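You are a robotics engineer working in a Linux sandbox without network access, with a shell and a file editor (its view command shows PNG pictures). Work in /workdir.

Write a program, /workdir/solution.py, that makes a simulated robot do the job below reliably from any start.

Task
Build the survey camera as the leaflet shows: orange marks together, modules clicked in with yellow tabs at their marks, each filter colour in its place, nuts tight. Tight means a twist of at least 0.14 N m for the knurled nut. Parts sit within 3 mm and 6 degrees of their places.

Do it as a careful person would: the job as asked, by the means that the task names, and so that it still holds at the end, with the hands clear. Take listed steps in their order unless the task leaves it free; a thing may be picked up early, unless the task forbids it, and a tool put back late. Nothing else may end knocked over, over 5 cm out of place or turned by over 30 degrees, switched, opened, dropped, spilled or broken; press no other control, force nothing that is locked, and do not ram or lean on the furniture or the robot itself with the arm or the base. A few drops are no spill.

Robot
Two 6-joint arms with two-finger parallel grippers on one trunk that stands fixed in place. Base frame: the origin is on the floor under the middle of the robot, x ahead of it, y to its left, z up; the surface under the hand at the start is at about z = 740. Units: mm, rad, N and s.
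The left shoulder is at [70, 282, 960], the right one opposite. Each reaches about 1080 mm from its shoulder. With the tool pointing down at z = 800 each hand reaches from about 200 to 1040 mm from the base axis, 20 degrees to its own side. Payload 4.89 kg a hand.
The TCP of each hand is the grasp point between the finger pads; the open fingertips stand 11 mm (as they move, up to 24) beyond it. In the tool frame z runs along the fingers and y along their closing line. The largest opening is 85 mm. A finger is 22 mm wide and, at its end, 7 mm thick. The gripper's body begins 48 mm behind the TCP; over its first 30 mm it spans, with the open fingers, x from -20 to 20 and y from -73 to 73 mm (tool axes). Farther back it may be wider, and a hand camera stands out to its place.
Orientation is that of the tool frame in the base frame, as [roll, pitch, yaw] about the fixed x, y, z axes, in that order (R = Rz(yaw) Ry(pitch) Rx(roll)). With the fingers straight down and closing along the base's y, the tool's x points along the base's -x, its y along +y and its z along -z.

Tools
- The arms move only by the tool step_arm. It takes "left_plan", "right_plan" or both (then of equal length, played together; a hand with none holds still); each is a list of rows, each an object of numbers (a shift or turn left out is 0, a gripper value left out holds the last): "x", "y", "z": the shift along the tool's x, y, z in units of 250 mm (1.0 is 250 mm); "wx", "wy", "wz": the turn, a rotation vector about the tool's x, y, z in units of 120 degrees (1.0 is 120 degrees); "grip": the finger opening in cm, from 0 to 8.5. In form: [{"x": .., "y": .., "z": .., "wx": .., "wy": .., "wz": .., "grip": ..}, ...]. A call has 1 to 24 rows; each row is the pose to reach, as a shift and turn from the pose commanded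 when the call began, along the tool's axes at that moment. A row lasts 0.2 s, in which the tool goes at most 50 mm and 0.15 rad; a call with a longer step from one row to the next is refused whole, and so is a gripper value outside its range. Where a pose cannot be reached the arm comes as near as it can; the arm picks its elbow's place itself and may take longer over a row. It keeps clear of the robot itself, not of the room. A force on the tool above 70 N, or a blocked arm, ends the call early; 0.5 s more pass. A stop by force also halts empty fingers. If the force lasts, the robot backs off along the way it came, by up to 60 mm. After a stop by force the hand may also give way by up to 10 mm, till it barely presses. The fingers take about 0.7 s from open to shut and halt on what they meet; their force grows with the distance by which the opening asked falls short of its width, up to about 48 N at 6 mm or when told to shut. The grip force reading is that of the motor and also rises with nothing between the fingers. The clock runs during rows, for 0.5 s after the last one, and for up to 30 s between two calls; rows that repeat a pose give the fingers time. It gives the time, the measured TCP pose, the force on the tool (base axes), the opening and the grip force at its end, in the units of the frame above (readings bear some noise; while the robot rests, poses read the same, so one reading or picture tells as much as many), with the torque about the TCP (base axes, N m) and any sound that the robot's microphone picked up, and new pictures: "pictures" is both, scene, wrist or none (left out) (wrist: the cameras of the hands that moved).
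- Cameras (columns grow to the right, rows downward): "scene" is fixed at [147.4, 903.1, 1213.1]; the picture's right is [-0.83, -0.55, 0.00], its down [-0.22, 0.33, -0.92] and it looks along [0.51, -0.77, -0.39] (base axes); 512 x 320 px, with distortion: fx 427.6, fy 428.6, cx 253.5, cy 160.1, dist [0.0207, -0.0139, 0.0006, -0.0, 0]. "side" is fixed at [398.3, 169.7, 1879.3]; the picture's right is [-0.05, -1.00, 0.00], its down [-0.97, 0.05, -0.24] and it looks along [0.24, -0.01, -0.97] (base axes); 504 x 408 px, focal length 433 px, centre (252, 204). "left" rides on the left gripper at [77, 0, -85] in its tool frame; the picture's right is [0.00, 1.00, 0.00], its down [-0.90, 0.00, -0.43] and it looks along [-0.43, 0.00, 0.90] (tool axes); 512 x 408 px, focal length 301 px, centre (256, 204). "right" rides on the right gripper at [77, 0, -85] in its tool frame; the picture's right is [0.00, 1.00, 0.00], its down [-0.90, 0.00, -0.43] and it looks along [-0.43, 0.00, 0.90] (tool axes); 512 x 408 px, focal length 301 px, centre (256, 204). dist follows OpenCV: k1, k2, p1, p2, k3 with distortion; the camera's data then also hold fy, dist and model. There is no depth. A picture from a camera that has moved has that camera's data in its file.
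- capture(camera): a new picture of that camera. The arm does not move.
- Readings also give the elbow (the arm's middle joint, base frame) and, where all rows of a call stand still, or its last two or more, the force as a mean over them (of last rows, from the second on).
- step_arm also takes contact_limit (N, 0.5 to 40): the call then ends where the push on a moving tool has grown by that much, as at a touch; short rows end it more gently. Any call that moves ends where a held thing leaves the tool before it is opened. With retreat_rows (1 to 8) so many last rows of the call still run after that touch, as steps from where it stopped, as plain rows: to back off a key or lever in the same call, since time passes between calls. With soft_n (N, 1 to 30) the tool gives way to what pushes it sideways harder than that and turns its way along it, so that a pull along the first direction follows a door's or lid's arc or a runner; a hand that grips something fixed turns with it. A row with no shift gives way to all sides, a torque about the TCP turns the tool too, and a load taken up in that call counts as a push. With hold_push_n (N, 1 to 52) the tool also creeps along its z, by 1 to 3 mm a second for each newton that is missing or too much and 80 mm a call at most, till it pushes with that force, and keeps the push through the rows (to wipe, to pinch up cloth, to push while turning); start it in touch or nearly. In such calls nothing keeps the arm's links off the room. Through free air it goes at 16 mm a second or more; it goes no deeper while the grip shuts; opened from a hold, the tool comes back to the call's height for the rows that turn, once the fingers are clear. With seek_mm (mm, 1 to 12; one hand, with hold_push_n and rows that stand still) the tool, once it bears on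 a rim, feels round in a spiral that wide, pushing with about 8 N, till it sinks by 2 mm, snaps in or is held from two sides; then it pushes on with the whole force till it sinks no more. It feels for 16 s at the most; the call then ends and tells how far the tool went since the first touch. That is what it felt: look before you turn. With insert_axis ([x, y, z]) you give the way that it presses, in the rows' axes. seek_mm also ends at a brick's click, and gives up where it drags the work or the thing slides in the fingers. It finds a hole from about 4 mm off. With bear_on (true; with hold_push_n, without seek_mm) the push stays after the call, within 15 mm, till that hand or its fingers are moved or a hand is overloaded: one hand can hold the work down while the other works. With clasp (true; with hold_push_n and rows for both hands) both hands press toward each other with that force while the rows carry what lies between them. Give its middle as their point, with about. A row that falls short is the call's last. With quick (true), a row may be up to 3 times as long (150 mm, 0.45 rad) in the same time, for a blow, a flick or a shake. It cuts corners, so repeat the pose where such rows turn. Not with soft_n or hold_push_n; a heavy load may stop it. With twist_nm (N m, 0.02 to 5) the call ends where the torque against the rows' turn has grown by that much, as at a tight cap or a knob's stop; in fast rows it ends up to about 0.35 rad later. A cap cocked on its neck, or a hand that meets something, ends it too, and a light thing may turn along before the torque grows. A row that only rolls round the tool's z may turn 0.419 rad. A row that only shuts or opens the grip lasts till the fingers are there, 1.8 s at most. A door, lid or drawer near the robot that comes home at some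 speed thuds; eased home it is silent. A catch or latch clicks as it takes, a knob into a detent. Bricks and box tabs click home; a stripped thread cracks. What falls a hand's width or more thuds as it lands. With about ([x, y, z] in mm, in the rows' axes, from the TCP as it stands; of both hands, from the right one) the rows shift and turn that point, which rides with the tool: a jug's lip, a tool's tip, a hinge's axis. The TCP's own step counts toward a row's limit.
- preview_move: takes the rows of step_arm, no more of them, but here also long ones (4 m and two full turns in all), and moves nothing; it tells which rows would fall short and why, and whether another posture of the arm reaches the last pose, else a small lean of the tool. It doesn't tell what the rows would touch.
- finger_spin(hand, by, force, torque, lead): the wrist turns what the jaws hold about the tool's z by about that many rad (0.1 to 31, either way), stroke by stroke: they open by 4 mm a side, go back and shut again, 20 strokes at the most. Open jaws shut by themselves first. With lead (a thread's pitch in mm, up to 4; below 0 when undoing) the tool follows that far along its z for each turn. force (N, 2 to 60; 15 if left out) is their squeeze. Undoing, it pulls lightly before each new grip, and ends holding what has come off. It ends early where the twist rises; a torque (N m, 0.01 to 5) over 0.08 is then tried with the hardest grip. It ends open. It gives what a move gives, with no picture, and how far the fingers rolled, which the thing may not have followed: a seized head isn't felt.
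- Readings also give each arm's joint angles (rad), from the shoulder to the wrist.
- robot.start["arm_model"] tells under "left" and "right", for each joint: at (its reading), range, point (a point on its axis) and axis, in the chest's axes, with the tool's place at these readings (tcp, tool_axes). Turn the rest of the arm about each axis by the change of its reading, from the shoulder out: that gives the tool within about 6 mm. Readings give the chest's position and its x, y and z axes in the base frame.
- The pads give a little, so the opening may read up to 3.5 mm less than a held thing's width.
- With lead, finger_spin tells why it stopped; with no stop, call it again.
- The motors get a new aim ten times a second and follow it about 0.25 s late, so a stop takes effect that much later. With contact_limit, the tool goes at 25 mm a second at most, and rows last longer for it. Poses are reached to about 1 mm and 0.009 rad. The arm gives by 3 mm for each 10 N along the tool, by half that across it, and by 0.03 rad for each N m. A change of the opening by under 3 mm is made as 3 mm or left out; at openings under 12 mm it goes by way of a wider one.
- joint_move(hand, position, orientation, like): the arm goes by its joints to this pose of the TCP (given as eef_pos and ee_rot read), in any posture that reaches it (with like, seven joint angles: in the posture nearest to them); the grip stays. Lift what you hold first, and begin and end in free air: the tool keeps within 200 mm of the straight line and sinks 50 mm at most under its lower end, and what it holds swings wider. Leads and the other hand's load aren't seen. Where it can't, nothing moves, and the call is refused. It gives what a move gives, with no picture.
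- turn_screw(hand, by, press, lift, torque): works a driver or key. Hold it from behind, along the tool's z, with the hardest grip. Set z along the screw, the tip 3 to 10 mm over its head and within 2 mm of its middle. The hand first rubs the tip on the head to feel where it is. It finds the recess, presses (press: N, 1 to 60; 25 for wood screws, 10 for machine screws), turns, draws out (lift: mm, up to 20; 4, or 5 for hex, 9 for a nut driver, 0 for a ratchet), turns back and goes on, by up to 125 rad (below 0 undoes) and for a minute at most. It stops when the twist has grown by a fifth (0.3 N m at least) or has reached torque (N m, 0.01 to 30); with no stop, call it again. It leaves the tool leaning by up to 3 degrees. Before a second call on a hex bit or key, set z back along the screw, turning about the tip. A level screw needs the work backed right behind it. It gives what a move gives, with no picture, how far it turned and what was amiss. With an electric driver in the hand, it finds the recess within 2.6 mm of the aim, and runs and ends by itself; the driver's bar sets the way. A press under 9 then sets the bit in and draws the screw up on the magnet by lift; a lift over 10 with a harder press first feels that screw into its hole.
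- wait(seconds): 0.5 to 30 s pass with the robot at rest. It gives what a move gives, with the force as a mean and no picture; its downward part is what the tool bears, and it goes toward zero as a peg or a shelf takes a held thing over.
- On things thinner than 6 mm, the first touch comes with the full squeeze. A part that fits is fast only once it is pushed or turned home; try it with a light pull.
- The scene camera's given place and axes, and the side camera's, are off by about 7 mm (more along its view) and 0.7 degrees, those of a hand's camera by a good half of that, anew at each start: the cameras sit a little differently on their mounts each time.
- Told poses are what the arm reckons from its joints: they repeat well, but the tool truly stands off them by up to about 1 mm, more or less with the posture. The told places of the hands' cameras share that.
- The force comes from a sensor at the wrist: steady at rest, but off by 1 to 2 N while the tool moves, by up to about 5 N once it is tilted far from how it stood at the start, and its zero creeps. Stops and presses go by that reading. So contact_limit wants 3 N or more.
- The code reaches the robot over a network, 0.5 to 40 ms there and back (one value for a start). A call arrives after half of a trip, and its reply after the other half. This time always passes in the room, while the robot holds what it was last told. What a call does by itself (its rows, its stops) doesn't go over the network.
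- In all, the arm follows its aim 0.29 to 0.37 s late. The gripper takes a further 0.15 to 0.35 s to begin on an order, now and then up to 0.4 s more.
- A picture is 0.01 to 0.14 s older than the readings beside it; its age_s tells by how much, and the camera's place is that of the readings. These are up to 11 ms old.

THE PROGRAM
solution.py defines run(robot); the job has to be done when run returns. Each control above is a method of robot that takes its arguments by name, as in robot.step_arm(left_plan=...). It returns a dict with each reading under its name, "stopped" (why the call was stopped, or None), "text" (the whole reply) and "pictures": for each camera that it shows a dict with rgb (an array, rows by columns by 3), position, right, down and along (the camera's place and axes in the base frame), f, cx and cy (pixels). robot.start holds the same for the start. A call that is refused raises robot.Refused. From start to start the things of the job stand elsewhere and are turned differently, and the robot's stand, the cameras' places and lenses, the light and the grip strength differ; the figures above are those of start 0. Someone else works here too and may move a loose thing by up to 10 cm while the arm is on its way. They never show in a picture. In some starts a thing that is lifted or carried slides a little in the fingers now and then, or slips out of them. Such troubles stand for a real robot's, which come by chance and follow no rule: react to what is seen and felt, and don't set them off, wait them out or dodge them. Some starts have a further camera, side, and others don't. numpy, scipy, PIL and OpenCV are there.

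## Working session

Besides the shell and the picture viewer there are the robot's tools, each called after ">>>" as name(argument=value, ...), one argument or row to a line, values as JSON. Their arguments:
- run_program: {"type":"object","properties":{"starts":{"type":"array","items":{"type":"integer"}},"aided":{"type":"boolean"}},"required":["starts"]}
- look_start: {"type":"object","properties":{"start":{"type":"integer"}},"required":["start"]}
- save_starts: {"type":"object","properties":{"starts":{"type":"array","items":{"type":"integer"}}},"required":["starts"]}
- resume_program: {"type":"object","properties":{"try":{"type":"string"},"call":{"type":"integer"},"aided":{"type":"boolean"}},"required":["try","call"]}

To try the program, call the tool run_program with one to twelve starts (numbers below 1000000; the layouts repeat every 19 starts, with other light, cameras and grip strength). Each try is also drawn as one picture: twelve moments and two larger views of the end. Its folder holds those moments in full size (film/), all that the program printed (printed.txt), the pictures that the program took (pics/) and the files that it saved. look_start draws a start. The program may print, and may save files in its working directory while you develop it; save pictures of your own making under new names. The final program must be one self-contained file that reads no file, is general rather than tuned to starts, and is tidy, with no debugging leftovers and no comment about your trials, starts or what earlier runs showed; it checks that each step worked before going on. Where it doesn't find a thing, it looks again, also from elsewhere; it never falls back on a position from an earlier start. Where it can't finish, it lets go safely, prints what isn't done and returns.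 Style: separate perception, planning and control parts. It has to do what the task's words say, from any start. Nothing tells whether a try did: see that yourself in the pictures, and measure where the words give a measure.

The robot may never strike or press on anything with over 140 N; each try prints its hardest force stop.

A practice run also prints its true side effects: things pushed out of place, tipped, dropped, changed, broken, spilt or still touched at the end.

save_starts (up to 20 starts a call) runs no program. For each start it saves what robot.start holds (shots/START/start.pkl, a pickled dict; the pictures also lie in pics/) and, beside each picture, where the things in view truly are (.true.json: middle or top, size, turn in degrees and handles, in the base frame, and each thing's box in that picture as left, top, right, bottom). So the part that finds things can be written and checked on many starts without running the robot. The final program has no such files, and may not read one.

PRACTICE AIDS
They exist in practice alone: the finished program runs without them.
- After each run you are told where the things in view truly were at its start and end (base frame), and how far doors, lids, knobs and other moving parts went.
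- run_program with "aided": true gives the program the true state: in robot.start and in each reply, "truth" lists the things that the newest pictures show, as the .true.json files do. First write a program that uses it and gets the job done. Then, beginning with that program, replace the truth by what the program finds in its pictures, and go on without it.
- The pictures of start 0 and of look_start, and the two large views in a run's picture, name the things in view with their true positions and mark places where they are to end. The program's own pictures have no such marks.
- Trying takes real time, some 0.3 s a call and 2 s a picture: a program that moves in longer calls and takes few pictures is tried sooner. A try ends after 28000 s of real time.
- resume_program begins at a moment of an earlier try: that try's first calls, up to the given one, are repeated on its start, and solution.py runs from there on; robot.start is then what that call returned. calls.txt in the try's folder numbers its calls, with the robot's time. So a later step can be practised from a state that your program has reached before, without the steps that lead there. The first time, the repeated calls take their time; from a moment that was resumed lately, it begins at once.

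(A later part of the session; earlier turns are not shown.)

```bash
cd /workdir; cat src/d_plan.py
```

```text
# ======================================================================================
# Planning: what the arms reach, and the ways there
# ======================================================================================

LEFT, RIGHT = 1, -1
SHOULDER = np.array([60.0, 420.0, 960.0])    # of the left arm, on its upright axis
WRIST_OFFSET = 133.0                         # from the plane of the arm's links, toward the other arm
STRETCH_LIMIT = 811.0                        # from shoulder to wrist; the arm is straight at 817
UPRIGHT_REACH = 895.0                        # from the shoulder's axis, with the fingers straight down
WRIST_RANGE = np.radians(160)
HOVER = 62.0                                 # parts are looked at and carried from this much higher


def blend(a, b, share):
    return make_pose(a[:3, 3] + share * (b[:3, 3] - a[:3, 3]), a[:3, :3] @ turn(share * rotvec_between(a, b)))


def straight(a, b, step=45.0):
    """The poses from a (left out) to b."""
    count = max(np.linalg.norm(b[:3, 3] - a[:3, 3]) / step, np.linalg.norm(rotvec_between(a, b)) / 0.125)
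    count = int(np.ceil(count - 1e-6))
    return [blend(a, b, (k + 1) / count) for k in range(count)]


def wrist_of(side, tool):
    """Where the tool's axis meets the wrist, from the shoulder."""
    return apply(tool, (0, 0, -242.0)) - SHOULDER * (1, side, 1)


def azimuth(side, tool):
    """The direction of the arm's links; at this heading the wrist is in the middle of its range."""
    x, y, _ = wrist_of(side, tool)
    return np.arctan2(y, x) + side * np.arcsin(WRIST_OFFSET / max(np.hypot(x, y), 200))


def stretch(side, tool):
    """How far the arm has to span from shoulder to wrist for this tool pose."""
    across = np.r_[direction(azimuth(side, tool) + np.pi / 2), 0]
    wrist, last_link = wrist_of(side, tool), np.cross(tool[:3, 2], across)
    return float(np.linalg.norm(wrist - (wrist @ across) * across - 100 * last_link / np.linalg.norm(last_link)))


def wrist_turn(side, tool):
    return wrap(heading_of(tool) - azimuth(side, tool))


def overreach(side, places):
    """How far these places lie beyond an upright tool's reach."""
    return np.maximum(np.linalg.norm(places - SHOULDER[:2] * (1, side), axis=-1) - UPRIGHT_REACH, 0)


@functools.lru_cache(maxsize=None)
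def tool_points(gap):
    """Points that fill the fingers and mark out the camera and the wrist, in the tool's frame."""
    sections = np.array(finger_sections(gap))
    sections = np.vstack([sections, (sections[1:] + sections[:-1]) / 2])
    fingers = [(x, side * y, z) for half, inner, outer, z in sections for side in (-1, 1)
               for x in np.linspace(-half, half, 7) for y in np.linspace(inner, outer, 4)]
    camera = apply(CAMERA_ON_TOOL, list(itertools.product((-30, 0, 30), (-25, 0, 25), (0, -35))))
    return np.vstack([fingers, camera] + [ring(np.eye(4), 55, z, 12) for z in (-110, -190, -270)])


def clearance(points, obstacles, enough=25.0):
    """How far the points stay from the discs, beside or above them."""
    low, high = points.min(axis=0) - enough - 16, points.max(axis=0) + enough + 16
    near = obstacles[np.all((obstacles[:, :2] > low[:2]) & (obstacles[:, :2] < high[:2]), axis=1)
                     & (obstacles[:, 3] > low[2] + 16)]
    points = points[points[:, 2] < near[:, 3].max(initial=0) + enough]
    beside = cdist(points[:, :2], near[:, :2]) - near[:, 2]
    return float(np.maximum(beside, points[:, 2:] - near[:, 3]).min(initial=enough))


def sweep(side, a, b, step):
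    """The poses from a (left out) to b, turning the way that the wrist allows."""
    start, end = (azimuth(side, tool) + wrist_turn(side, tool) for tool in (a, b))
    a_plain, b_plain = (make_pose(tool[:3, 3], turn(-UP * heading) @ tool[:3, :3])
                        for tool, heading in ((a, start), (b, end)))
    spin = abs(end - start) + np.linalg.norm(rotvec_between(a_plain, b_plain))
    count = int(np.ceil(max(1, np.linalg.norm(b[:3, 3] - a[:3, 3]) / step, spin / 0.12)))
    poses = []
    for share in np.arange(1, count + 1) / count:
        plain = blend(a_plain, b_plain, share)
        poses.append(make_pose(plain[:3, 3], turn(UP * (start + share * (end - start))) @ plain[:3, :3]))
    return poses


def drawn_back(scene, side, tool, points):
    """The tool's pose, taken toward the arm till it is in reach and the points on it clear the leaflet."""
    for _ in range(30):
        if stretch(side, tool) < STRETCH_LIMIT and clearance(apply(tool, points), scene.fixtures) > 8:
            break
        tool = shifted(tool, np.r_[-4 * direction(azimuth(side, tool)), 0])
    return tool


def route(scene, side, start, end, points, step):
    """The way over everything on the bench, for a tool with these points riding on it."""
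    def over(tool):
        return raised(tool, max(0.0, level - apply(tool, points)[:, 2].min()))

    level = max([scene.bench_z + HOVER - 2] + [part.discs()[:, 3].max() + 10 for part in scene.loose if part.stray])
    across = [drawn_back(scene, side, over(tool), points) for tool in sweep(side, over(start), over(end), 0.9 * step)[:-1]]
    corners = [start, over(start), *across, over(end), end]
    return [pose for a, b in zip(corners, corners[1:]) for pose in straight(a, b, step)] + [end]


def hovering(tool):
    """Where the tool comes from to reach a pose: from as nearly above as the fingers' faces allow."""
    way = UP - tool[2, 1] * tool[:3, 1]
    return shifted(tool, HOVER * way / np.linalg.norm(way))


def viewpoint(side, point, distance, heading=0.0, tilt=0.0, aside=0.0):
    """A tool pose from which the camera sees the point, aside mm off the picture's middle.
    The tool leans as far as it takes to reach."""
    x, y, _ = point - SHOULDER * (1, side, 1)
    axis = np.array([y, -x, 0]) / np.hypot(x, y)
    for lean in np.radians(np.arange(0, 41, 4)):
        tool = make_pose(rotation=turn(axis * lean)) @ tool_pose((0, 0, 0), heading, tilt)
        tool = shifted(tool, point - apply(tool @ CAMERA_ON_TOOL, (aside, 0, distance)))
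        if stretch(side, tool) < STRETCH_LIMIT - 15:
            break
    return tool


# ======================================================================================
# Planning: how to take a part, and where to put it
# ======================================================================================

YAWS = np.radians(np.arange(0, 360, 15))
TILTS = np.radians([0] + [sign * tilt for tilt in range(6, 43, 6) for sign in (1, -1)])
ANY_TILTS = np.radians([sign * tilt for tilt in (*range(10, 91, 10), *range(120, 161, 10)) for sign in (1, -1)])
DRAG_EFFORT = 20.0
SPIN_START = np.radians(75)    # of the wrist, which leaves room for the strokes that run a nut down


@dataclass(frozen=True)
class Stance:
    """A part's pose with the fingers round it, how wide they may open there, and what that costs."""
    pose: np.ndarray
    gap: float
    cost: float


@dataclass(frozen=True)
class Move:
    """One hand takes a part and leaves it elsewhere. hold is the tool's pose in the part's frame;
    step is the step of the leaflet that this does, if any."""
    side: int
    part: Part
    grip: Grip
    hold: np.ndarray
    pick: Stance
    place: Stance
    cost: float
    step: Step = None


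def hold_of(grip, heading, tilt):
    point = (grip.x, grip.y, grip.tips + (0 if grip.beyond else 11 * abs(np.sin(tilt))))
    return tool_pose(point, heading, tilt) @ make_pose((grip.aside, 0, grip.beyond - tip_reach(grip.width)))


def holds_for(part, step):
    """The ways to hold a part, as (grip, hold), with the least that each can cost, in that order."""
    holds = []
    for grip in part.kind.grips:
        if (step and grip.makeshift) or (grip.beyond and not part.stray):
            continue
        tilts = ANY_TILTS if grip.beyond else TILTS if part.stray else TILTS[:{NUT: 1, MODULE: 5}.get(step and step.kind, 9)]
        headings = [0.0] if part.kind.round else YAWS if grip.heading is None else grip.heading + np.array([0, np.pi])
        holds += [(grip.drawback + 200 * max(abs(tilt) - lean_of(part.pose), 0), grip, hold_of(grip, heading, tilt))
                  for tilt in tilts for heading in headings]
    return sorted(holds, key=lambda item: item[0])


def turned_round(pose):
    return [pose @ flat_pose(0, 0, 0, yaw) for yaw in YAWS]


def slant_limit(tool):
    """How far the tool may slant; less where that lowers the camera."""
    return np.radians(45 if tool[2, 0] >= 0 else 34)


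def landing(kind, grip, hold):
    """The pose, from its upright one, in which a part is let go: leaning as far as the tool can't,
    with neither the part nor the fingers in the ground."""
    if not grip.beyond:
        return np.eye(4)
    pose = make_pose(rotation=turn(-hold[:3, 1] * np.sign(hold[2, 0]) * max(slant_of(hold) - slant_limit(hold), 0)))
    points = np.vstack([hull_of(kind, pose), apply(pose @ hold, tool_points(grip.width))])
    return raised(pose, -points[:, 2].min())


def best_stance(side, poses, grip, hold, obstacles, wrist=0.0):
    """The best of these poses of a part for the hand to hold it in, or None."""
    best = None
    for pose in poses:
        tool = pose @ hold
        if slant_of(tool) > slant_limit(tool) + 0.01:
            continue
        span, twist = stretch(side, hovering(tool)), wrist_turn(side, tool)
        if span > STRETCH_LIMIT or abs(twist) > WRIST_RANGE:
            continue
        for room, strain in ((13.0, 0.0), (7.0, 12.0)):
            gap = max(grip.width + room, 15.0)
            cost = strain + 100 * slant_of(tool) + 5 * abs(twist - wrist) + 0.5 * max(span - 790, 0)
            if best is None or cost < best.cost:
                free = clearance(apply(tool, tool_points(gap)), obstacles)
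                cost += 8 * max(6 - free, 0)
                if free > 1.0 and (best is None or cost < best.cost):
                    best = Stance(pose, gap, cost)
    return best


def plan_move(scene, part, targets, step=None):
    """The best way to take a part to one of the target poses, or None. Where taking it has
    failed before, chance has a say, so that the next try differs."""
    obstacles = scene.obstacles(without=[part])
    floor = [(*part.place, 150, scene.ground_z(part.place))] if part.stray else np.empty((0, 4))
    sources = turned_round(part.pose) if part.kind.round else [part.pose]
    chance, doubt = np.random.default_rng(len(scene.misses)), min(scene.misses_at(part.place), 3)
    wrists = doubt * chance.uniform(-0.7, 0.7), SPIN_START if step and step.kind is NUT else 0.0
    best = None
    for (least, grip, hold), side in itertools.product(holds_for(part, step), (LEFT, RIGHT)):
        if best and best.cost <= least:
            break
        pick = best_stance(side, sources, grip, hold, np.vstack([obstacles, floor]), wrists[0])
        if pick is None:
            continue
        let_go = landing(part.kind, grip, hold)
        place = best_stance(side, [target @ let_go for target in targets], grip, hold, obstacles, wrists[1])
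        if place:
            cost = grip.drawback + pick.cost + place.cost + 200 * lean_of(let_go) + 20 * doubt * chance.random()
            if best is None or cost < best.cost:
                best = Move(side, part, grip, hold, pick, place, cost, step)
    return best


def amended(scene, move, part):
    """The move, for its part as seen anew; None if that asks for a new plan."""
    yaw = yaw_of(move.pick.pose if part.kind.round else part.pose)
    pose = flat_pose(*part.pose[:3, 3], yaw)
    alike = apart(pose, move.pick.pose) < 10 and abs(yaw_between(pose, move.pick.pose)) < 0.35
    pick = alike and best_stance(move.side, [pose], move.grip, move.hold, scene.obstacles(without=[part]))
    return replace(move, part=part, pick=pick) if pick else None


def next_steps(scene):
    """The steps that may come next: those left of the leaflet's first unfinished kind."""
    return [step for step in scene.steps_left if step.kind is scene.steps_left[0].kind]


def parts_for(scene, step):
    return [part for part in scene.loose if part.kind is step.kind and part.colour == step.colour]


def plan_fitting(scene, busy_side):
    """The best move that does a next step, or None."""
    moves = []
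    for step in next_steps(scene):
        seat = step.seat(scene.assembly.pose)
        moves += [plan_move(scene, part, turned_round(seat) if step.kind.round else [seat], step=step)
                  for part in parts_for(scene, step) if not part.stray]
        if any(moves) and not step.colour:
            break

    def cost(move):
        return move.cost + 10 * (move.side != busy_side) + 60 * scene.misses_at(move.part.place)

    return min(filter(None, moves), key=cost, default=None)


def free_places(scene, part, keep_out=(), least=0.0):
    """Some places on open bench or tray, at least so far from the part, each as the poses in which
    it fits there. Near and roomy places, and those that both arms reach, come first."""
    grid, body = scene.grid, np.array(part.kind.body)
    free = np.uint8(np.maximum(scene.bench_room, scene.tray_room) > 6)
    for x, y, radius, _ in (*scene.obstacles(without=[part]), *keep_out):
        cv2.circle(free, tuple(int(n) for n in grid.cell((x, y))[::-1]), round(radius / grid.step), 0, -1)
    room = ndimage.distance_transform_edt(free) * grid.step
    places = grid.points(0.0)[::7, ::7, :2][room[::7, ::7] > 20]
    distances = np.linalg.norm(places - part.place, axis=1)
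    rooms = np.array([np.min(room[grid.cell(places[:, None] + apply(pose, body[:, :3])[:, :2])] - body[:, 2], axis=1)
                      for pose in turned_round(np.eye(4))]).T
    costs = (distances + 8 * np.maximum(30 - rooms.max(axis=1), 0)
             + 4 * (overreach(LEFT, places + (15, 0)) + overreach(RIGHT, places + (15, 0))))
    fitting = rooms > np.clip(rooms.max(axis=1, keepdims=True) - 8, 8, 25)
    usable = fitting.any(axis=1) & (distances >= least) & (np.linalg.norm(places - scene.assembly.place, axis=1) < STATION - 200)
    order = [k for k in np.argsort(costs) if usable[k]][:150]
    return [[flat_pose(*places[k], scene.ground_z(places[k]), yaw) for yaw in YAWS[fitting[k]]]
            for k in order[::len(order) // 12 + 1]]


def plan_relocation(scene, part, keep_out=(), least=0.0):
    """A move that takes a part to a free place at least so far off, or None."""
    return next(filter(None, (plan_move(scene, part, poses) for poses in free_places(scene, part, keep_out, least))), None)


def resting_places(scene, move):
    """Where the part of a move that failed can be put down: where it came from, or elsewhere."""
    obstacles = scene.obstacles()
    if not move.part.stray and clearance(hull_of(move.part.kind, move.pick.pose, 0.0), obstacles) > 0:
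        yield move.pick
    let_go = landing(move.part.kind, move.grip, move.hold)
    for poses in free_places(scene, move.part):
        stance = best_stance(move.side, [pose @ let_go for pose in poses], move.grip, move.hold, obstacles)
        if stance:
            yield stance


def plan_rescue(scene):
    """A move that stands a stray part on a free place, if it is needed next or is in the way."""
    strays = [part for part in scene.loose if part.stray
              and (part.kind is next_steps(scene)[0].kind or part.kind.mark or part.overlaps(scene.assembly))]
    return next(filter(None, (plan_relocation(scene, part, least=30.0) for part in strays)), None)


def plan_easing(scene):
    """A move that eases the next step: it brings its part nearer, or takes a neighbour away."""
    parts = [part for step in next_steps(scene) for part in parts_for(scene, step)]
    neighbours = [other for part in parts for other in scene.loose
                  if not other.kind.mark and 0 < apart(part.pose, other.pose) < part.kind.radius + 45]
    return next(filter(None, (plan_relocation(scene, part, least=40.0) for part in parts + neighbours)), None)


def awkwardness(scene, pose):
    """How badly the arms reach the seats that are left, with the chassis at this pose."""
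    left = scene.steps_left
    seats = apply(pose, [(step.x, step.y, 0) for step in left])[:, :2]
    beyond = np.array([overreach(LEFT, seats), overreach(RIGHT, seats)])
    by_both = beyond.max(axis=0) * [step.kind is not NUT for step in left]
    return float(np.sum(5 * beyond.min(axis=0) + 4 * (by_both > 0) + 0.1 * by_both))


def plan_drag(scene):
    """A move that slides the assembly to where the arms reach it better, or that first clears
    a small part out of its way; None if it is best left where it is."""
    start = scene.assembly.pose
    outline = rectangle(166, 106, 10, 8, 2)[0]
    outline = np.c_[outline, np.zeros(len(outline))]
    small = [part for part in scene.loose if not part.kind.mark]
    fixed = scene.obstacles(without=small + [scene.assembly])

    def room_of(pose):
        points = apply(pose, outline)
        return min(scene.bench_room[scene.grid.cell(points)].min() + 2, clearance(points, fixed))

    best_cost, best = awkwardness(scene, start), None
    if best_cost < DRAG_EFFORT:
        return None
    targets = [flat_pose(*start[:3, 3] + (dx, dy, 0), yaw_of(start) + np.radians(degrees))
               for dx in range(0, -301, -10) for dy in range(-100, 101, 10) for degrees in (0, -12, 12, -24, 24)]
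    efforts = [DRAG_EFFORT + 0.1 * apart(start, pose) + 25 * abs(rotvec_between(start, pose)[2]) + awkwardness(scene, pose)
               for pose in targets]
    least_room = min(room_of(start), 8.0) - 1
    for index in np.argsort(efforts):
        if efforts[index] >= best_cost:
            break
        way = straight(start, targets[index], 12.0)
        if not way or any(room_of(pose) < least_room for pose in way[::-1]):
            continue
        swept = np.vstack([replace(scene.assembly, pose=pose).discs() for pose in way])
        in_the_way = [part for part in small if clearance(part.pose[None, :3, 3], swept, 50.0) < part.kind.radius + 14]
        cost = efforts[index] + 12 * len(in_the_way) + max(20 - room_of(way[-1]), 0)
        if cost < best_cost:
            move = (plan_relocation(scene, in_the_way[0], swept) if in_the_way
                    else plan_move(scene, scene.assembly, [targets[index]]))
            if move:
                best_cost, best = cost, move
    return best
```

```bash
cd /workdir; cat src/c_kfind.py src/f_control.py
```

```text
# ======================================================================================
# Perception: finding the parts in a picture
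# ======================================================================================

PLAIN_MARK = 0.25    # an orange mark that shows this plainly is beyond doubt
PLAIN_TAB = 0.08


class Grid:
    """Square cells on the bench, as the pixels of a picture from straight above."""

    def __init__(self, low, high, step):
        self.low, self.step = np.asarray(low, float), step
        self.shape = tuple(int(n) + 1 for n in (np.asarray(high) - self.low) / step)

    def place(self, cells):
        return self.low + np.asarray(cells) * self.step

    def cell(self, places):
        cells = np.round((np.asarray(places)[..., :2] - self.low) / self.step).astype(int)
        return tuple(np.moveaxis(np.clip(cells, 0, np.subtract(self.shape, 1)), -1, 0))

    def points(self, z):
        places = self.place(np.moveaxis(np.indices(self.shape), 0, -1))
        return np.dstack([places, np.full(self.shape, z)])

    def pixels(self, view, z):
        """Where the view shows each cell at this level, and whether it does so, steeply enough."""
        points = self.points(z)
        pixels = view.project(points)
        steep = np.linalg.norm(points[..., :2] - view.eye[:2], axis=2) < 1.5 * (view.eye[2] - z)
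        return pixels, view.shows(pixels) & steep


def peaks_of(image, spacing, floor):
    """The cells that top their surroundings, highest first."""
    size = 2 * int(spacing) + 1
    cells = np.argwhere((image == cv2.dilate(image, np.ones((size, size), np.uint8))) & (image > floor))
    taken, peaks = np.zeros(image.shape, np.uint8), []
    for cell in cells[np.argsort(-image[tuple(cells.T)])]:
        if not taken[tuple(cell)]:
            peaks.append(cell)
            cv2.circle(taken, (int(cell[1]), int(cell[0])), size, 1, -1)
    return peaks


def ring(pose, radius, z, count=24):
    return apply(pose, np.c_[circle(0, 0, radius, count)[0], np.full(count, z)])


def ground_round(view, points):
    """The shares of bench and of tray among those of the points that the view shows."""
    points = points[view.shows(view.project(points))]
    return (view.at(points, view.bench).mean(), view.at(points, view.tray).mean()) if len(points) else (0.0, 0.0)


def stood_on_ground(view, pose, points, bench_z):
    """The pose, slid along the line of sight onto the bench or tray that shows at these points
    of the part's frame; None where something else lies round it."""
    bench, tray = ground_round(view, apply(pose, points))
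    if bench + tray < 0.45:
        return None
    z = bench_z + (TRAY_FLOOR if tray > 2.2 * bench else 0.0)
    return shifted(pose, view.ground(view.project(pose[:3, 3]), z) - pose[:3, 3])


def turned_to_mark(view, kind, fit):
    """A chassis, board or cover with its ends told apart by the orange mark."""
    def orange(pose):
        spots = np.array(kind.mark, float)
        here, left, right = (view.at(apply(pose, spots + (x, 0, 0)), view.tones) @ (0.7, -0.7, 0) for x in (0, -13, 13))
        seen = view.shows(view.project(apply(pose, spots)))
        return float(np.max(seen * np.minimum(here - np.maximum(left, right), here - 0.2)))

    poses = [fit.pose, fit.pose @ flat_pose(0, 0, 0, np.pi)]
    marks = [max(orange(pose), 0.0) for pose in poses]
    return Part(kind, poses[int(np.argmax(marks))], fit.score, abs(marks[0] - marks[1]))


def edge_field(view, grid, z):
    """For each cell, the direction of the edge that crosses it, as cosine and sine of twice its angle."""
    pixels, seen = grid.pixels(view, z)
    top = view.sample(pixels, np.log(cv2.GaussianBlur(view.rgb, (0, 0), 0.8) + 20))
    dx, dy = (cv2.Sobel(top, cv2.CV_32F, 1 - k, k) / 8 for k in (1, 0))
    double = np.dstack([np.sum(dx * dx - dy * dy, axis=2), np.sum(2 * dx * dy, axis=2)])
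    double /= np.linalg.norm(double, axis=2, keepdims=True) + 0.05 ** 2
    return cv2.GaussianBlur(double * seen[..., None], (0, 0), 0.8)


def likely_poses(view, kind, grid, z):
    """Where the edges of a long part could lie in the view, best first."""
    rows = kind.edges(np.array([0, 0, 1e4]))
    half = int(kind.radius / grid.step) + 2
    field = edge_field(view, grid, z + kind.face)
    yaws = np.radians(np.arange(0, 180, 4))
    agreement = np.zeros((len(yaws),) + grid.shape, np.float32)
    for yaw, total in zip(yaws, agreement):
        cells = np.round(apply(flat_pose(0, 0, 0, yaw), rows[:, :3])[:, :2] / grid.step).astype(int) + half
        angles = 2 * (np.arctan2(rows[:, 7], rows[:, 6]) + yaw)
        for channel, weights in enumerate(direction(angles) / len(rows)):
            stencil = np.zeros((2 * half + 1,) * 2, np.float32)
            np.add.at(stencil, tuple(cells.T), weights)
            total += cv2.filter2D(field[..., channel], -1, stencil, borderType=cv2.BORDER_CONSTANT)
    return [flat_pose(*grid.place(cell), z, yaws[agreement[:, cell[0], cell[1]].argmax()])
            for cell in peaks_of(agreement.max(axis=0), 3, 0.15)[:5]]


def fit_long_part(view, kind, pose, freedom=SLIDE_TURN, share=0.45):
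    """The chassis, board or cover near this pose, if the view shows that share of it there."""
    fit = fit_pose([view], kind.edges, pose, freedom, (8, 5, 3, 2))
    enough = fit.count > share * len(kind.edges(UP * 1e4))
    return turned_to_mark(view, kind, fit) if enough and fit.score > 0.55 else None


def find_long_part(view, kind, centre, span, bench_z, freedom=SLIDE_TURN):
    """The chassis, the board or the cover, if it lies within span of the centre."""
    grid = Grid(centre - span - kind.radius, centre + span + kind.radius, 2.5)
    surround = hull_of(kind, np.eye(4), 0.0, 17.0)
    poses = [stood_on_ground(view, pose, surround, bench_z)
             for pose in likely_poses(view, kind, grid, bench_z + TRAY_FLOOR / 2)]
    parts = [fit_long_part(view, kind, pose, freedom) for pose in poses if pose is not None]
    return max(filter(None, parts), key=lambda part: part.score, default=None)


def refind_long_part(view, part, bench_z):
    """A chassis, board or cover seen anew, where it was or near by; None if it doesn't show."""
    seen = fit_long_part(view, part.kind, part.pose, share=0.35)
    if seen is None or seen.score < 0.7:
        found = [seen, find_long_part(view, part.kind, part.place, 115, bench_z)]
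        seen = max(filter(None, found), key=lambda other: other.score, default=None)
    if seen is None:
        return None
    if seen.mark < PLAIN_MARK:
        same_way = abs(yaw_between(seen.pose, part.pose)) < np.pi / 2
        seen = replace(seen, pose=seen.pose @ flat_pose(0, 0, 0, 0 if same_way else np.pi),
                       mark=part.mark * (apart(seen.pose, part.pose) < 10))
    if part.kind.guide:
        seen.pose = fit_pose([view], part.kind.guide, seen.pose, reaches=(3, 2, 2)).pose
    return seen


def filter_colour(view, points):
    """The filter colour that shows at all these points, or None."""
    hues = view.at(points, view.tones)
    hue = np.median(hues, axis=0)
    colour = min(FILTER_HUES, key=lambda name: np.linalg.norm(hue[:2] - FILTER_HUES[name]))
    even = np.mean(np.linalg.norm(hues[:, :2] - hue[:2], axis=1) < 0.2 + 0.15 * np.linalg.norm(hue[:2]))
    bright = hue[2] > (0.1 if colour == 'white' else -0.85)
    plain = np.linalg.norm(hue[:2] - FILTER_HUES[colour]) < min(0.35, np.linalg.norm(hue[:2] - BENCH_HUE),
                                                                np.linalg.norm(hue[:2] - TRAY_HUE))
    return colour if even > 0.7 and bright and plain else None


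def yellow_at(view, points):
    tones = view.at(points, view.tones)
    return np.maximum(-tones[:, 1] - 0.3 - 0.5 * np.maximum(tones[:, 0] - 0.3, 0), 0) * (tones[:, 2] > -1.0)


def tab_of(view, pose):
    """The yaw that a module's yellow tab gives it, and how plainly the tab shows. A tab that
    doesn't show is behind the lens."""
    angles = yaw_of(pose) + np.arange(72) * 2 * np.pi / 72
    yellow = np.max([yellow_at(view, ring(pose, radius, 7.6, 72)) for radius in (11.8, 12.8, 13.8)], axis=0)
    yellow = ndimage.gaussian_filter1d(yellow, 2.0, mode='wrap')
    away = pose[:2, 3] - view.eye[:2]
    angle = angles[yellow.argmax()] if yellow.max() > 0.03 else np.arctan2(away[1], away[0])
    return angle - TAB_ANGLE, float(yellow.max())


def darkness(view, points, level=-0.3):
    return np.mean(view.at(points, view.tones)[:, 2] < level)


def fit_small_part(view, kind, pose):
    """The module, cup or nut near this pose, if the view shows one there."""
    per_pixel = np.linalg.norm(view.eye - pose[:3, 3]) / view.focal
    reaches = (max(3.0, 4.5 / per_pixel), max(2.5, 2.5 / per_pixel), 2)
    if kind is MODULE:
        pose = flat_pose(*pose[:3, 3], tab_of(view, pose)[0])
        pose = fit_pose([view], kind.edges, pose, SLIDE, reaches[:2]).pose
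        pose = flat_pose(*pose[:3, 3], tab_of(view, pose)[0])
        fit = fit_pose([view], kind.edges, pose, SLIDE_TURN, reaches[1:])
        part = Part(kind, fit.pose, fit.score, tab_of(view, fit.pose)[1])
        body = ring(fit.pose, 10.3, 6.0)
        looks_right = darkness(view, body) > 0.25 and sum(ground_round(view, body)) < 0.35
    else:
        fit = fit_pose([view], kind.edges, pose, SLIDE, reaches)
        top = np.vstack([ring(fit.pose, 10.3, 24), ring(fit.pose, 13.6, 18.3)])
        part = Part(kind, fit.pose, fit.score, colour=filter_colour(view, top) if kind is CUP else '')
        looks_right = part.colour if kind is CUP else (
            darkness(view, ring(fit.pose, 6.5, 8.0)) > 0.5 and sum(ground_round(view, ring(fit.pose, 14.5, 7.0))) > 0.6)
    whole = view.shows(view.project(ring(fit.pose, kind.radius, kind.face))).mean() > 0.8
    return part if looks_right and whole and fit.score > 0.55 else None


def patches_under(mask, area, step):
    """The connected patches of a mask of cells that are smaller than this area."""
    labels = ndimage.label(mask)[0]
    return mask & (np.bincount(labels.ravel()) * step ** 2 < area)[labels]


def blobs(view, grid, z, known):
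    """The places, at level z, of the small patches that are neither bench, tray nor a known part."""
    ground = (np.maximum(view.bench, view.tray) > 0).astype(np.uint8)
    ground = cv2.morphologyEx(ground, cv2.MORPH_OPEN, np.ones((3, 3), np.uint8))
    for part in known:
        view.paint(ground, hull_of(part.kind, part.pose, part.kind.face))
    pixels, seen = grid.pixels(view, z)
    things = (view.sample(pixels, ground) == 0) | patches_under(view.sample(pixels, view.tray) > 0.5, 1400, grid.step)
    things = (things | patches_under(~things, 200, grid.step)) & seen
    depth = cv2.GaussianBlur(cv2.distanceTransform(things.astype(np.uint8), cv2.DIST_L2, 5), (0, 0), 1.0) * grid.step
    return [np.r_[grid.place(cell), z] for cell in peaks_of(depth, 7 / grid.step, 5.0) if depth[tuple(cell)] < 22]


def hull_of(kind, pose, height=None, margin=0.0):
    """Points round a part's body, up to this height."""
    body = np.array(kind.body)
    rays = direction(np.arange(24) * np.pi / 12).T
    outer = body[np.argmax(body[:, :2] @ rays.T + body[:, 2:3], axis=0)]
    outline = outer[:, :2] + (outer[:, 2:3] + margin) * rays
    return apply(pose, [(x, y, z) for x, y in outline for z in (0, kind.height if height is None else height)])


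def identify(view, pixel, z):
    """The small part that stands at level z and shows round this pixel, or None."""
    best = None
    for shift in ((0, 0), (2.5, 0), (-2.5, 0), (0, 2.5), (0, -2.5)):
        for kind, height in ((CUP, CUP.face), (CUP, CUP.height), (MODULE, MODULE.face), (NUT, NUT.face)):
            place = view.ground(pixel, z + height)[:2] + shift
            part = fit_small_part(view, kind, flat_pose(*place, z))
            if part and (best is None or (part.kind is CUP, part.score) > (best.kind is CUP, best.score)):
                best = part
        if best and best.score > 0.8:
            break
    return best


def find_small_parts(view, centre, span, bench_z, known=()):
    """The modules, cups and nuts that stand within span of the centre."""
    found = []
    for point in blobs(view, Grid(centre - span, centre + span, 1.2), bench_z + 12, known):
        if any(np.linalg.norm(view.project(point) - view.project(apply(part.pose, UP * 12)))
               * np.linalg.norm(view.eye - point) / view.focal < part.kind.radius for part in found):
            continue
        ground = stood_on_ground(view, make_pose(point), ring(np.eye(4), 24, 0), bench_z)
        if ground is None:
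            continue
        part = identify(view, view.project(point), ground[2, 3])
        if part and all(apart(part.pose, other.pose) > 12 for other in found):
            found.append(part)
    return found


def shows_fitted(view, step, chassis):
    """Whether the view shows a step's part in its seat, the right way round."""
    seat = step.seat(chassis)
    if not view.shows(view.project(apply(seat, UP * step.kind.face))):
        return False
    if step.kind is NUT:
        return darkness(view, ring(seat, 6.5, 8.0), -0.1) > 0.6
    if step.kind is MODULE:
        yaw, plainness = tab_of(view, seat)
        board_shows = np.mean(view.at(ring(seat, 7.0, 0.0), view.tones)[:, 1] > 0.3) > 0.3
        return not board_shows and (plainness < PLAIN_TAB or abs(wrap(yaw - yaw_of(seat))) < 0.3)
    part = fit_long_part(view, step.kind, seat) if step.kind.mark else fit_small_part(view, step.kind, seat)
    if part is None or apart(part.pose, seat) > 3.0 or part.colour != step.colour:
        return False
    return step.kind is CUP or part.mark < PLAIN_MARK or abs(yaw_between(part.pose, seat)) < 0.1


# ======================================================================================
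# Control: one arm with its gripper and camera
# ======================================================================================


class Setback(Exception):
    """Something didn't go as planned; it may be tried again."""


class Lost(Setback):
    """A part has to be searched for."""


class Blocked(Setback):
    """A place is taken."""


class Hand:
    """Moves one tool through poses of the base frame. aim is the pose last commanded; load is the
    part in the fingers, with its pose in the tool's frame."""

    def __init__(self, robot, name):
        self.robot, self.name = robot, name
        self.side = LEFT if name == 'left' else RIGHT
        self.reply = robot.start
        self.aim = self.pose
        self.mount = np.eye(4)
        self.load = None
        self.heard = ''

    def reading(self, key):
        return self.reply[f'{self.name}_{key}']

    @property
    def pose(self):
        return make_pose(self.reading('eef_pos'), Rotation.from_euler('xyz', self.reading('ee_rot')).as_matrix())

    @property
    def gap(self):
        return float(self.reading('finger_gap'))

    @property
    def twist(self):
        """The torque against a turn about the tool's z."""
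        return float(-self.pose[:3, 2] @ self.reading('moment'))

    @property
    def load_z(self):
        return (self.pose @ self.load.pose)[2, 3]

    def _call(self, control, **arguments):
        try:
            return getattr(self.robot, control)(**arguments)
        except self.robot.Refused as refusal:
            self.aim = self.pose
            raise Setback(f'{control} was refused: {refusal}') from refusal

    def look(self):
        return View(self._call('capture', camera=self.name)['pictures'][self.name], self.gap, self.mount)

    def _rows(self, poses, gap):
        rows = []
        for pose in poses:
            shift = apply(inverse(self.aim), pose[:3, 3]) / 250
            spin = rotvec_between(self.aim, pose) / np.radians(120)
            rows.append(dict(zip(('x', 'y', 'z', 'wx', 'wy', 'wz'), map(float, (*shift, *spin)))))
            if gap is not None:
                rows[-1]['grip'] = float(np.clip(gap, 0, 85)) / 10
        return rows

    def _take_in(self, reply, aim=None):
        self.reply = reply
        self.heard += str(reply.get('heard', ''))
        astray = aim is None or reply['stopped'] or np.linalg.norm(aim[:3, 3] - self.pose[:3, 3]) > 3
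        self.aim = self.pose if astray else aim
        return reply['stopped']

    def follow(self, poses, gap=None, **options):
        """Plays one row for each pose. Tells why the arm stopped early, or None."""
        for first in range(0, len(poses), 24):
            batch = poses[first:first + 24]
            reply = self._call('step_arm', **{self.name + '_plan': self._rows(batch, gap)}, **options)
            if self._take_in(reply, None if 'hold_push_n' in options else batch[-1]):
                return reply['stopped']
        return None

    def glide(self, target, step=45.0, **options):
        return self.follow(straight(self.aim, target, step) + [target], **options)

    def swing(self, target):
        """Goes to a pose near by, turning the way that the wrist allows."""
        return self.follow(sweep(self.side, self.aim, target, 10.0))

    def set_gap(self, gap):
        return self.follow([self.aim], gap)

    def align(self, target, tolerance=0.3):
        """Corrects the aim till the fingertips truly stand as at target."""
        tips = (0, 0, 28.0)
        for _ in range(4):
            miss = apply(target, tips) - apply(self.pose, tips)
            spin = rotvec_between(self.pose, target)
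            if np.linalg.norm(miss[:2]) < tolerance and abs(miss[2]) < 0.8 and np.linalg.norm(spin) < 0.008:
                break
            self.follow([shifted(self.aim, 0.7 * miss) @ make_pose(rotation=turn(0.5 * spin))] * 2)

    def sink(self, z, step, limit):
        """Goes straight down till the TCP is at z. Tells whether it touched something first."""
        return bool(self.glide(raised(self.aim, z - self.pose[2, 3]), step, contact_limit=limit))

    def rise(self, height=HOVER):
        return self.glide(raised(self.aim, height), 15.0)

    def press(self, force, **options):
        """Pushes straight down."""
        down = [float(value) for value in -self.aim[2, :3]]
        leaning = {'insert_axis': down} if down[2] < 0.999 else {}
        return self.follow([self.aim] * 3, hold_push_n=force, **leaning, **options)

    def spin(self, angle):
        """Runs the nut in the fingers along its thread. Tells how far they rolled, and why they stopped."""
        stopped = self._take_in(self._call(
            'finger_spin', hand=self.name, by=angle, force=15, torque=0.07, lead=float(np.sign(angle) * THREAD_PITCH)))
        return abs(float(self.reply.get('fingers rolled', 0.0))), stopped

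    def wrench(self, goal, push):
        """Shuts the open fingers and turns on bit by bit, till the twist reads goal or grows no
        more. Tells the greatest twist that was read at rest, with the tips clear of the work."""
        self.follow([self.aim] * 3)
        zero, floor, twists = self.twist, self.pose[2, 3] - 3.0, [0.0]
        self.set_gap(0.0)
        self.press(push)
        while twists[-1] < goal and (len(twists) < 4 or twists[-1] > twists[-4] + 0.015):
            angle = np.clip(1.5 * (goal - twists[-1]), 0.04, 0.1)
            stopped = self.follow([self.aim @ flat_pose(0, 0, 0, angle)] * 4, hold_push_n=push)
            if stopped or self.pose[2, 3] < floor:
                break
            twists.append(self.twist - zero)
        return max(twists)
```

```bash
cd /workdir; cat dev/drop.py dev/sh.py; sed -n 1,100p runs/016_start39/trace.txt | cut -c1-200
```

```text
# ---- development: deliberate drops ----
DROPS=[0,1,3,6,7,10,12,13,14,15];LAST=16
class Dropper(Builder):
    def __init__(s,robot):
        super().__init__(robot);s.todo=list(DROPS);s.rng=np.random.default_rng(int(abs(robot.start['left_eef_pos'][0]*robot.start['right_eef_pos'][1])*7)+int(robot.start['pictures']['left']['rgb'].sum())%1000)
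    def take(s,move):
        move=super().take(move);k=len(s.scene.done);sc=s.scene;h=s.hand;R=s.rng
        if not move.step or k not in s.todo: return move
        s.todo.remove(k);small=not move.part.kind.mark
        for _ in range(200):
            u=R.random();a,b=move.pick.pose[:2,3],move.place.pose[:2,3]
            if u<.3: what='seat';xy=b+R.normal(0,8,2)
            elif u<.6: what='assembly';xy=apply(sc.assembly.pose,(R.uniform(-90,90),R.uniform(-60,60),0))[:2]
            elif u<.8: what='way';xy=a+R.random()*(b-a)
            else:
                what='rim';rims=sc.fixtures[sc.fixtures[:,2]==4.3];xy=rims[R.integers(len(rims)),:2]+R.normal(0,5,2)
            tilt=R.choice([0,0,-.7]) if small and what in('way','rim') else 0
            tool=(move.pick if what!='seat' else move.place).pose@move.hold
            tool=make_pose((*xy,sc.bench_z+HOVER+(tool[2,3]-move.pick.pose[2,3] if what!='seat' else tool[2,3]-sc.bench_z-R.uniform(0,25))),tool[:3,:3]@turn((0,tilt,0)))
            G=ndimage.distance_transform_edt(sc.ground)[sc.grid.cell(xy)]*2
            if G>55 and stretch(h.side,tool)<795 and abs(wrist_turn(h.side,tool))<2.7 and np.linalg.norm(xy-b)<330: break
        s.travel(tool);_log(f'#{h.robot.n} DROP {move.part.name} {what} {xy.round()} tilt {tilt}')
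        h.set_gap(h.gap+14);h.rise(25);h.set_gap(0);s.check_load()
    def advance(s):
        if len(s.scene.done)>=LAST: raise KeyError('enough')
        super().advance()
def run(robot):
    b=Dropper(_Rec(robot))
    try: b.build()
    except KeyError: pass
    except Exception: print(_tb.format_exc()[-700:])
    _print('DONE',len(b.scene.done),b.faults,b.hand.reply['clock'])
print=lambda *a:_log('!!',*a) or ('Error' in str(a[0]) and _print(*a))
from lib import *
# sh.py run cols scale [calls...]  (env CROP=l,t,r,b)
S=shots(sys.argv[1]);ks=[int(k) for k in sys.argv[4:]] or list(S)
c=[int(x) for x in os.environ.get('CROP','0,0,512,408').split(',')]
mont([gam(S[k][1],float(os.environ.get('G',.7)))[c[1]:c[3],c[0]:c[2]] for k in ks],'/workdir/v/a.png',int(sys.argv[2]),float(sys.argv[3]),ks);print(list(S))
#0 t0 take_stock (0,)
#28   calibrate -> [-0.42 -0.17  5.81 -7.33 -1.35 -1.61] z 740.09
#39   calibrate -> [-2.6  -2.65  0.79 -3.29  4.58  9.43] z 739.84
#41   sight -> chassis [ 714.9  -116.07  740.     80.19] d0.4 s0.95 m0.55
#41   take_stock -> [('boa', 762, 135), ('cov', 755, -375), ('gre', 818, -123), ('mod', 746, 38), ('mod', 653, 134), ('nut', 570, -90), ('nut', 599, -42), ('mod', 578, 185), ('nut', 522, -195), ('yel'
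#41 t72 fit L board [762.36 135.1  748.   -94.03] -> board at (0, 0) cost 37 tilt 0 w8.0 slants 0 0 gaps 21.0 21.0
#43   sight -> chassis [ 714.95 -116.18  740.     80.19] d0.1 s0.95 m0.43
#46   sight -> board [763.23 134.43 748.   -94.09] d1.1 s0.90 m0.54
#52   grip -> gap 7.9
#54 DROP board way [755.  91.] tilt 0
!! the board slipped from the fingers
#57 t99 take_stock (1,)
#75-84 hunt board -> [755.45  91.78 759.34 -93.21  10.44] s0.81
!! step_arm was refused: row 1 steps farther than a row can; nothing moved
#110 t230 relocate R board [755.45  91.78 759.34 -93.21] -> [756.   122.   747.97 -90.  ] cost 32 tilt 6 w8.0 slants 4 6 gaps 21.0 21.0
#115   grip -> gap 7.9
#121 t254 take_stock ()
#141   sight -> chassis [ 714.57 -115.54  740.     80.29] d1.2 s0.96 m0.58
#141   take_stock -> [('boa', 754, 123), ('cov', 755, -375), ('gre', 818, -124), ('mod', 746, 38), ('mod', 653, 134), ('nut', 570, -90), ('nut', 599, -43), ('mod', 578, 185), ('nut', 519, -134), ('nut
#141 t288 fit L board [753.86 123.23 747.97 -89.79] -> board at (0, 0) cost 37 tilt 0 w8.0 slants 0 0 gaps 21.0 21.0
#144   sight -> chassis [ 715.05 -116.05  740.     80.24] d0.7 s0.98 m0.44
#147   sight -> board [754.89 122.25 747.97 -89.89] d1.4 s0.88 m0.55
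#151   grip -> gap 7.9
#152 t312 insert seat z 748.0
#157   press -> (10.0,) {} z 747.8 F [-2.4, 2.2, 10.2] M [0.02, 0.02, -0.01] gap 7.9  None
#159 t330 confirm 
#160   confirm -> [ 715.89 -115.98  740.     80.32    0.  ] s0.77
#160 t330 fit L module [621.83 304.56 739.97 100.36] -> module at (-46, 25) cost 36 tilt 0 w14.0 slants 0 0 gaps 27.0 27.0
#162   sight -> module [621.27 304.95 739.97  77.11] d0.7 s0.95 m0.25
!! the module lies otherwise than planned
#163 t336 fit L module [621.27 304.95 739.97  77.11] -> module at (-46, 25) cost 36 tilt 0 w14.0 slants 0 0 gaps 27.0 27.0
#165   sight -> module [621.51 305.09 739.97  76.39] d0.3 s0.90 m0.23
#168   grip -> gap 13.9
#170 DROP module assembly [ 683. -146.] tilt 0
!! the module slipped from the fingers
#173 t355 take_stock (2,)
#191-201 hunt module -> [ 680.94 -145.42  753.85   78.82    7.76] s0.59
#203   sight -> chassis [ 715.1  -115.72  740.     80.35] d0.3 s0.87 m0.60
#203   take_stock -> [('cov', 755, -375), ('gre', 818, -123), ('mod', 746, 38), ('nut', 520, -133), ('mod', 607, 135), ('mod', 653, 134), ('nut', 570, -90), ('nut', 599, -42), ('nut', 522, -196), ('wh
#203 t414 relocate L module [ 680.94 -145.42  753.85   78.82] -> [ 616.   -116.    739.97   60.  ] cost 16 tilt 0 w14.0 slants 8 0 gaps 27.0 27.0
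#207   grip -> gap 13.9
#213 t440 take_stock ()
#233   sight -> chassis [ 715.44 -116.55  740.     80.33] d0.4 s0.90 m0.62
#233   take_stock -> [('cov', 755, -375), ('gre', 818, -123), ('mod', 746, 39), ('mod', 653, 134), ('nut', 570, -90), ('nut', 599, -42), ('nut', 523, -195), ('mod', 578, 185), ('nut', 520, -134), ('ye
#233 t474 fit L module [ 616.81 -116.84  739.97   72.52] -> module at (-46, 25) cost 36 tilt 0 w14.0 slants 0 0 gaps 27.0 27.0
#235   sight -> module [ 616.61 -116.4   739.97   58.99] d0.5 s0.86 m0.42
#238   grip -> gap 13.9
#241   sight -> chassis [ 715.01 -116.69  740.     80.33] d0.5 s0.91 m0.62
#241 t486 insert seat z 750.0
#249   press -> (10.0,) {} z 752.3 F [0.3, 1.2, 9.1] M [-0.17, 0.03, 0.02] gap 13.9  None
#250   press -> (25.0,) {} z 750.9 F [-2.9, 3.8, 22.6] M [0.07, 0.17, 0.03] gap 13.9 snap None
#252 t502 confirm 
#253   confirm -> [ 715.61 -115.63  740.     80.23    0.  ] s0.84
#253 t502 fit L module [578.48 184.78 747.97  21.98] -> module at (0, 25) cost 7 tilt 0 w14.0 slants 0 0 gaps 27.0 27.0
#255   sight -> module [578.02 184.8  747.97  22.79] d0.5 s0.92 m0.43
#262   grip -> gap 13.9
#265   sight -> chassis [ 715.72 -115.63  740.     80.26] d0.1 s0.85 m0.62
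#265 t521 insert seat z 750.0
#276   press -> (10.0,) {} z 751.2 F [-1.6, 1.4, 10.2] M [-0.06, 0.1, 0.02] gap 13.9  None
#277   press -> (25.0,) {} z 751.0 F [-4.3, 1.8, 24.7] M [-0.05, 0.16, 0.02] gap 13.9  None
#278   press -> (38.0,) {} z 750.2 F [-9.4, 5.0, 37.0] M [0.09, 0.35, 0.01] gap 13.9 snap None
#280 t542 confirm 
#281   confirm -> [ 715.77 -115.77  740.     80.28    0.  ] s0.81
#281 t542 fit R module [ 607.07  135.41  747.97 -113.44] -> module at (46, 25) cost 46 tilt 0 w14.0 slants 0 0 gaps 27.0 27.0
#284   sight -> module [ 605.82  136.16  747.97 -111.77] d1.5 s0.90 m0.26
#289   grip -> gap 13.9
#291 DROP module assembly [735. -50.] tilt 0
!! the module slipped from the fingers
#294 t569 take_stock (1,)
#315   sight -> chassis [ 715.57 -115.26  740.     80.32] d0.5 s0.89 m0.64
#315   take_stock -> [('cov', 755, -375), ('gre', 818, -123), ('mod', 746, 38), ('pur', 793, -537), ('yel', 638, -460), ('mod', 653, 134), ('nut', 523, -196), ('nut', 570, -89), ('nut', 599, -43), ('w
#315 t602 fit R module [ 653.07  134.26  747.97 -104.03] -> module at (46, 25) cost 47 tilt 0 w14.0 slants 0 0 gaps 27.0 27.0
#318   sight -> module [ 652.13  135.1   747.97 -102.1 ] d1.3 s0.95 m0.42
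#322   grip -> gap 13.9
#326   sight -> chassis [ 715.38 -115.2   740.     80.34] d0.2 s0.85 m0.69
#326 t625 insert seat z 750.0
#334   press -> (10.0,) {} z 752.5 F [-1.9, -1.5, 10.7] M [0.0, 0.11, 0.0] gap 13.9  None
#335   press -> (25.0,) {} z 751.4 F [-5.7, -3.4, 23.0] M [-0.02, 0.25, -0.02] gap 13.9 snap None
#337 t641 confirm 
#338   confirm -> [ 714.67 -115.1   740.     80.73    0.  ] s0.88
#338 t641 fit R module [589.16  33.61 747.97 179.72] -> module at (-46, -25) cost 54 tilt 0 w14.0 slants 0 0 gaps 27.0 27.0
#340   sight -> module [ 588.25   34.56  747.97 -176.72] d1.3 s0.72 m0.29
#343   grip -> gap 13.9
#346   sight -> chassis [ 714.72 -115.04  740.     80.66] d0.1 s0.93 m0.66
#346 t657 insert seat z 750.0
#351   press -> (10.0,) {} z 754.3 F [-0.9, -1.1, 10.5] M [0.08, 0.15, 0.01] gap 13.9  None
#352   press -> (4.0,) {} z 754.4 F [-0.3, -1.0, 4.8] M [0.09, 0.06, 0.0] gap 13.9  None
#353   press -> (10.0,) {'seek_mm': 4} z 754.2 F [6.5, -3.3, 7.3] M [0.04, -0.09, -0.01] gap 13.9  None
#354   press -> (4.0,) {} z 754.4 F [5.3, -2.1, 4.1] M [0.06, 0.0, -0.01] gap 13.9  None
!! the module at (-46, -25) did not go in
#362   sight -> chassis [ 712.37 -114.25  740.     78.96] d2.5 s0.89 m0.57
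#362 t701 fit R module [ 588.25   34.56  747.97 -176.72] -> module at (-46, -25) cost 60 tilt 0 w14.0 slants 0 0 gaps 27.0 27.0
#364   sight -> module [ 584.9    34.96  747.97 -175.33] d3.4 s0.77 m0.25
#367   grip -> gap 13.9
#370   sight -> chassis [ 712.7  -114.14  740.     78.95] d0.4 s0.84 m0.66
#370 t717 insert seat z 750.0
#376   press -> (10.0,) {} z 752.7 F [-0.6, -0.7, 10.5] M [0.08, 0.14, 0.01] gap 13.9  None
#377   press -> (25.0,) {} z 752.2 F [-3.4, -3.0, 24.8] M [0.04, 0.19, 0.01] gap 13.9  None
#378   press -> (38.0,) {} z 751.3 F [-6.7, -3.1, 35.3] M [0.13, 0.31, 0.02] gap 13.9 snap None
#380 t733 confirm 
```

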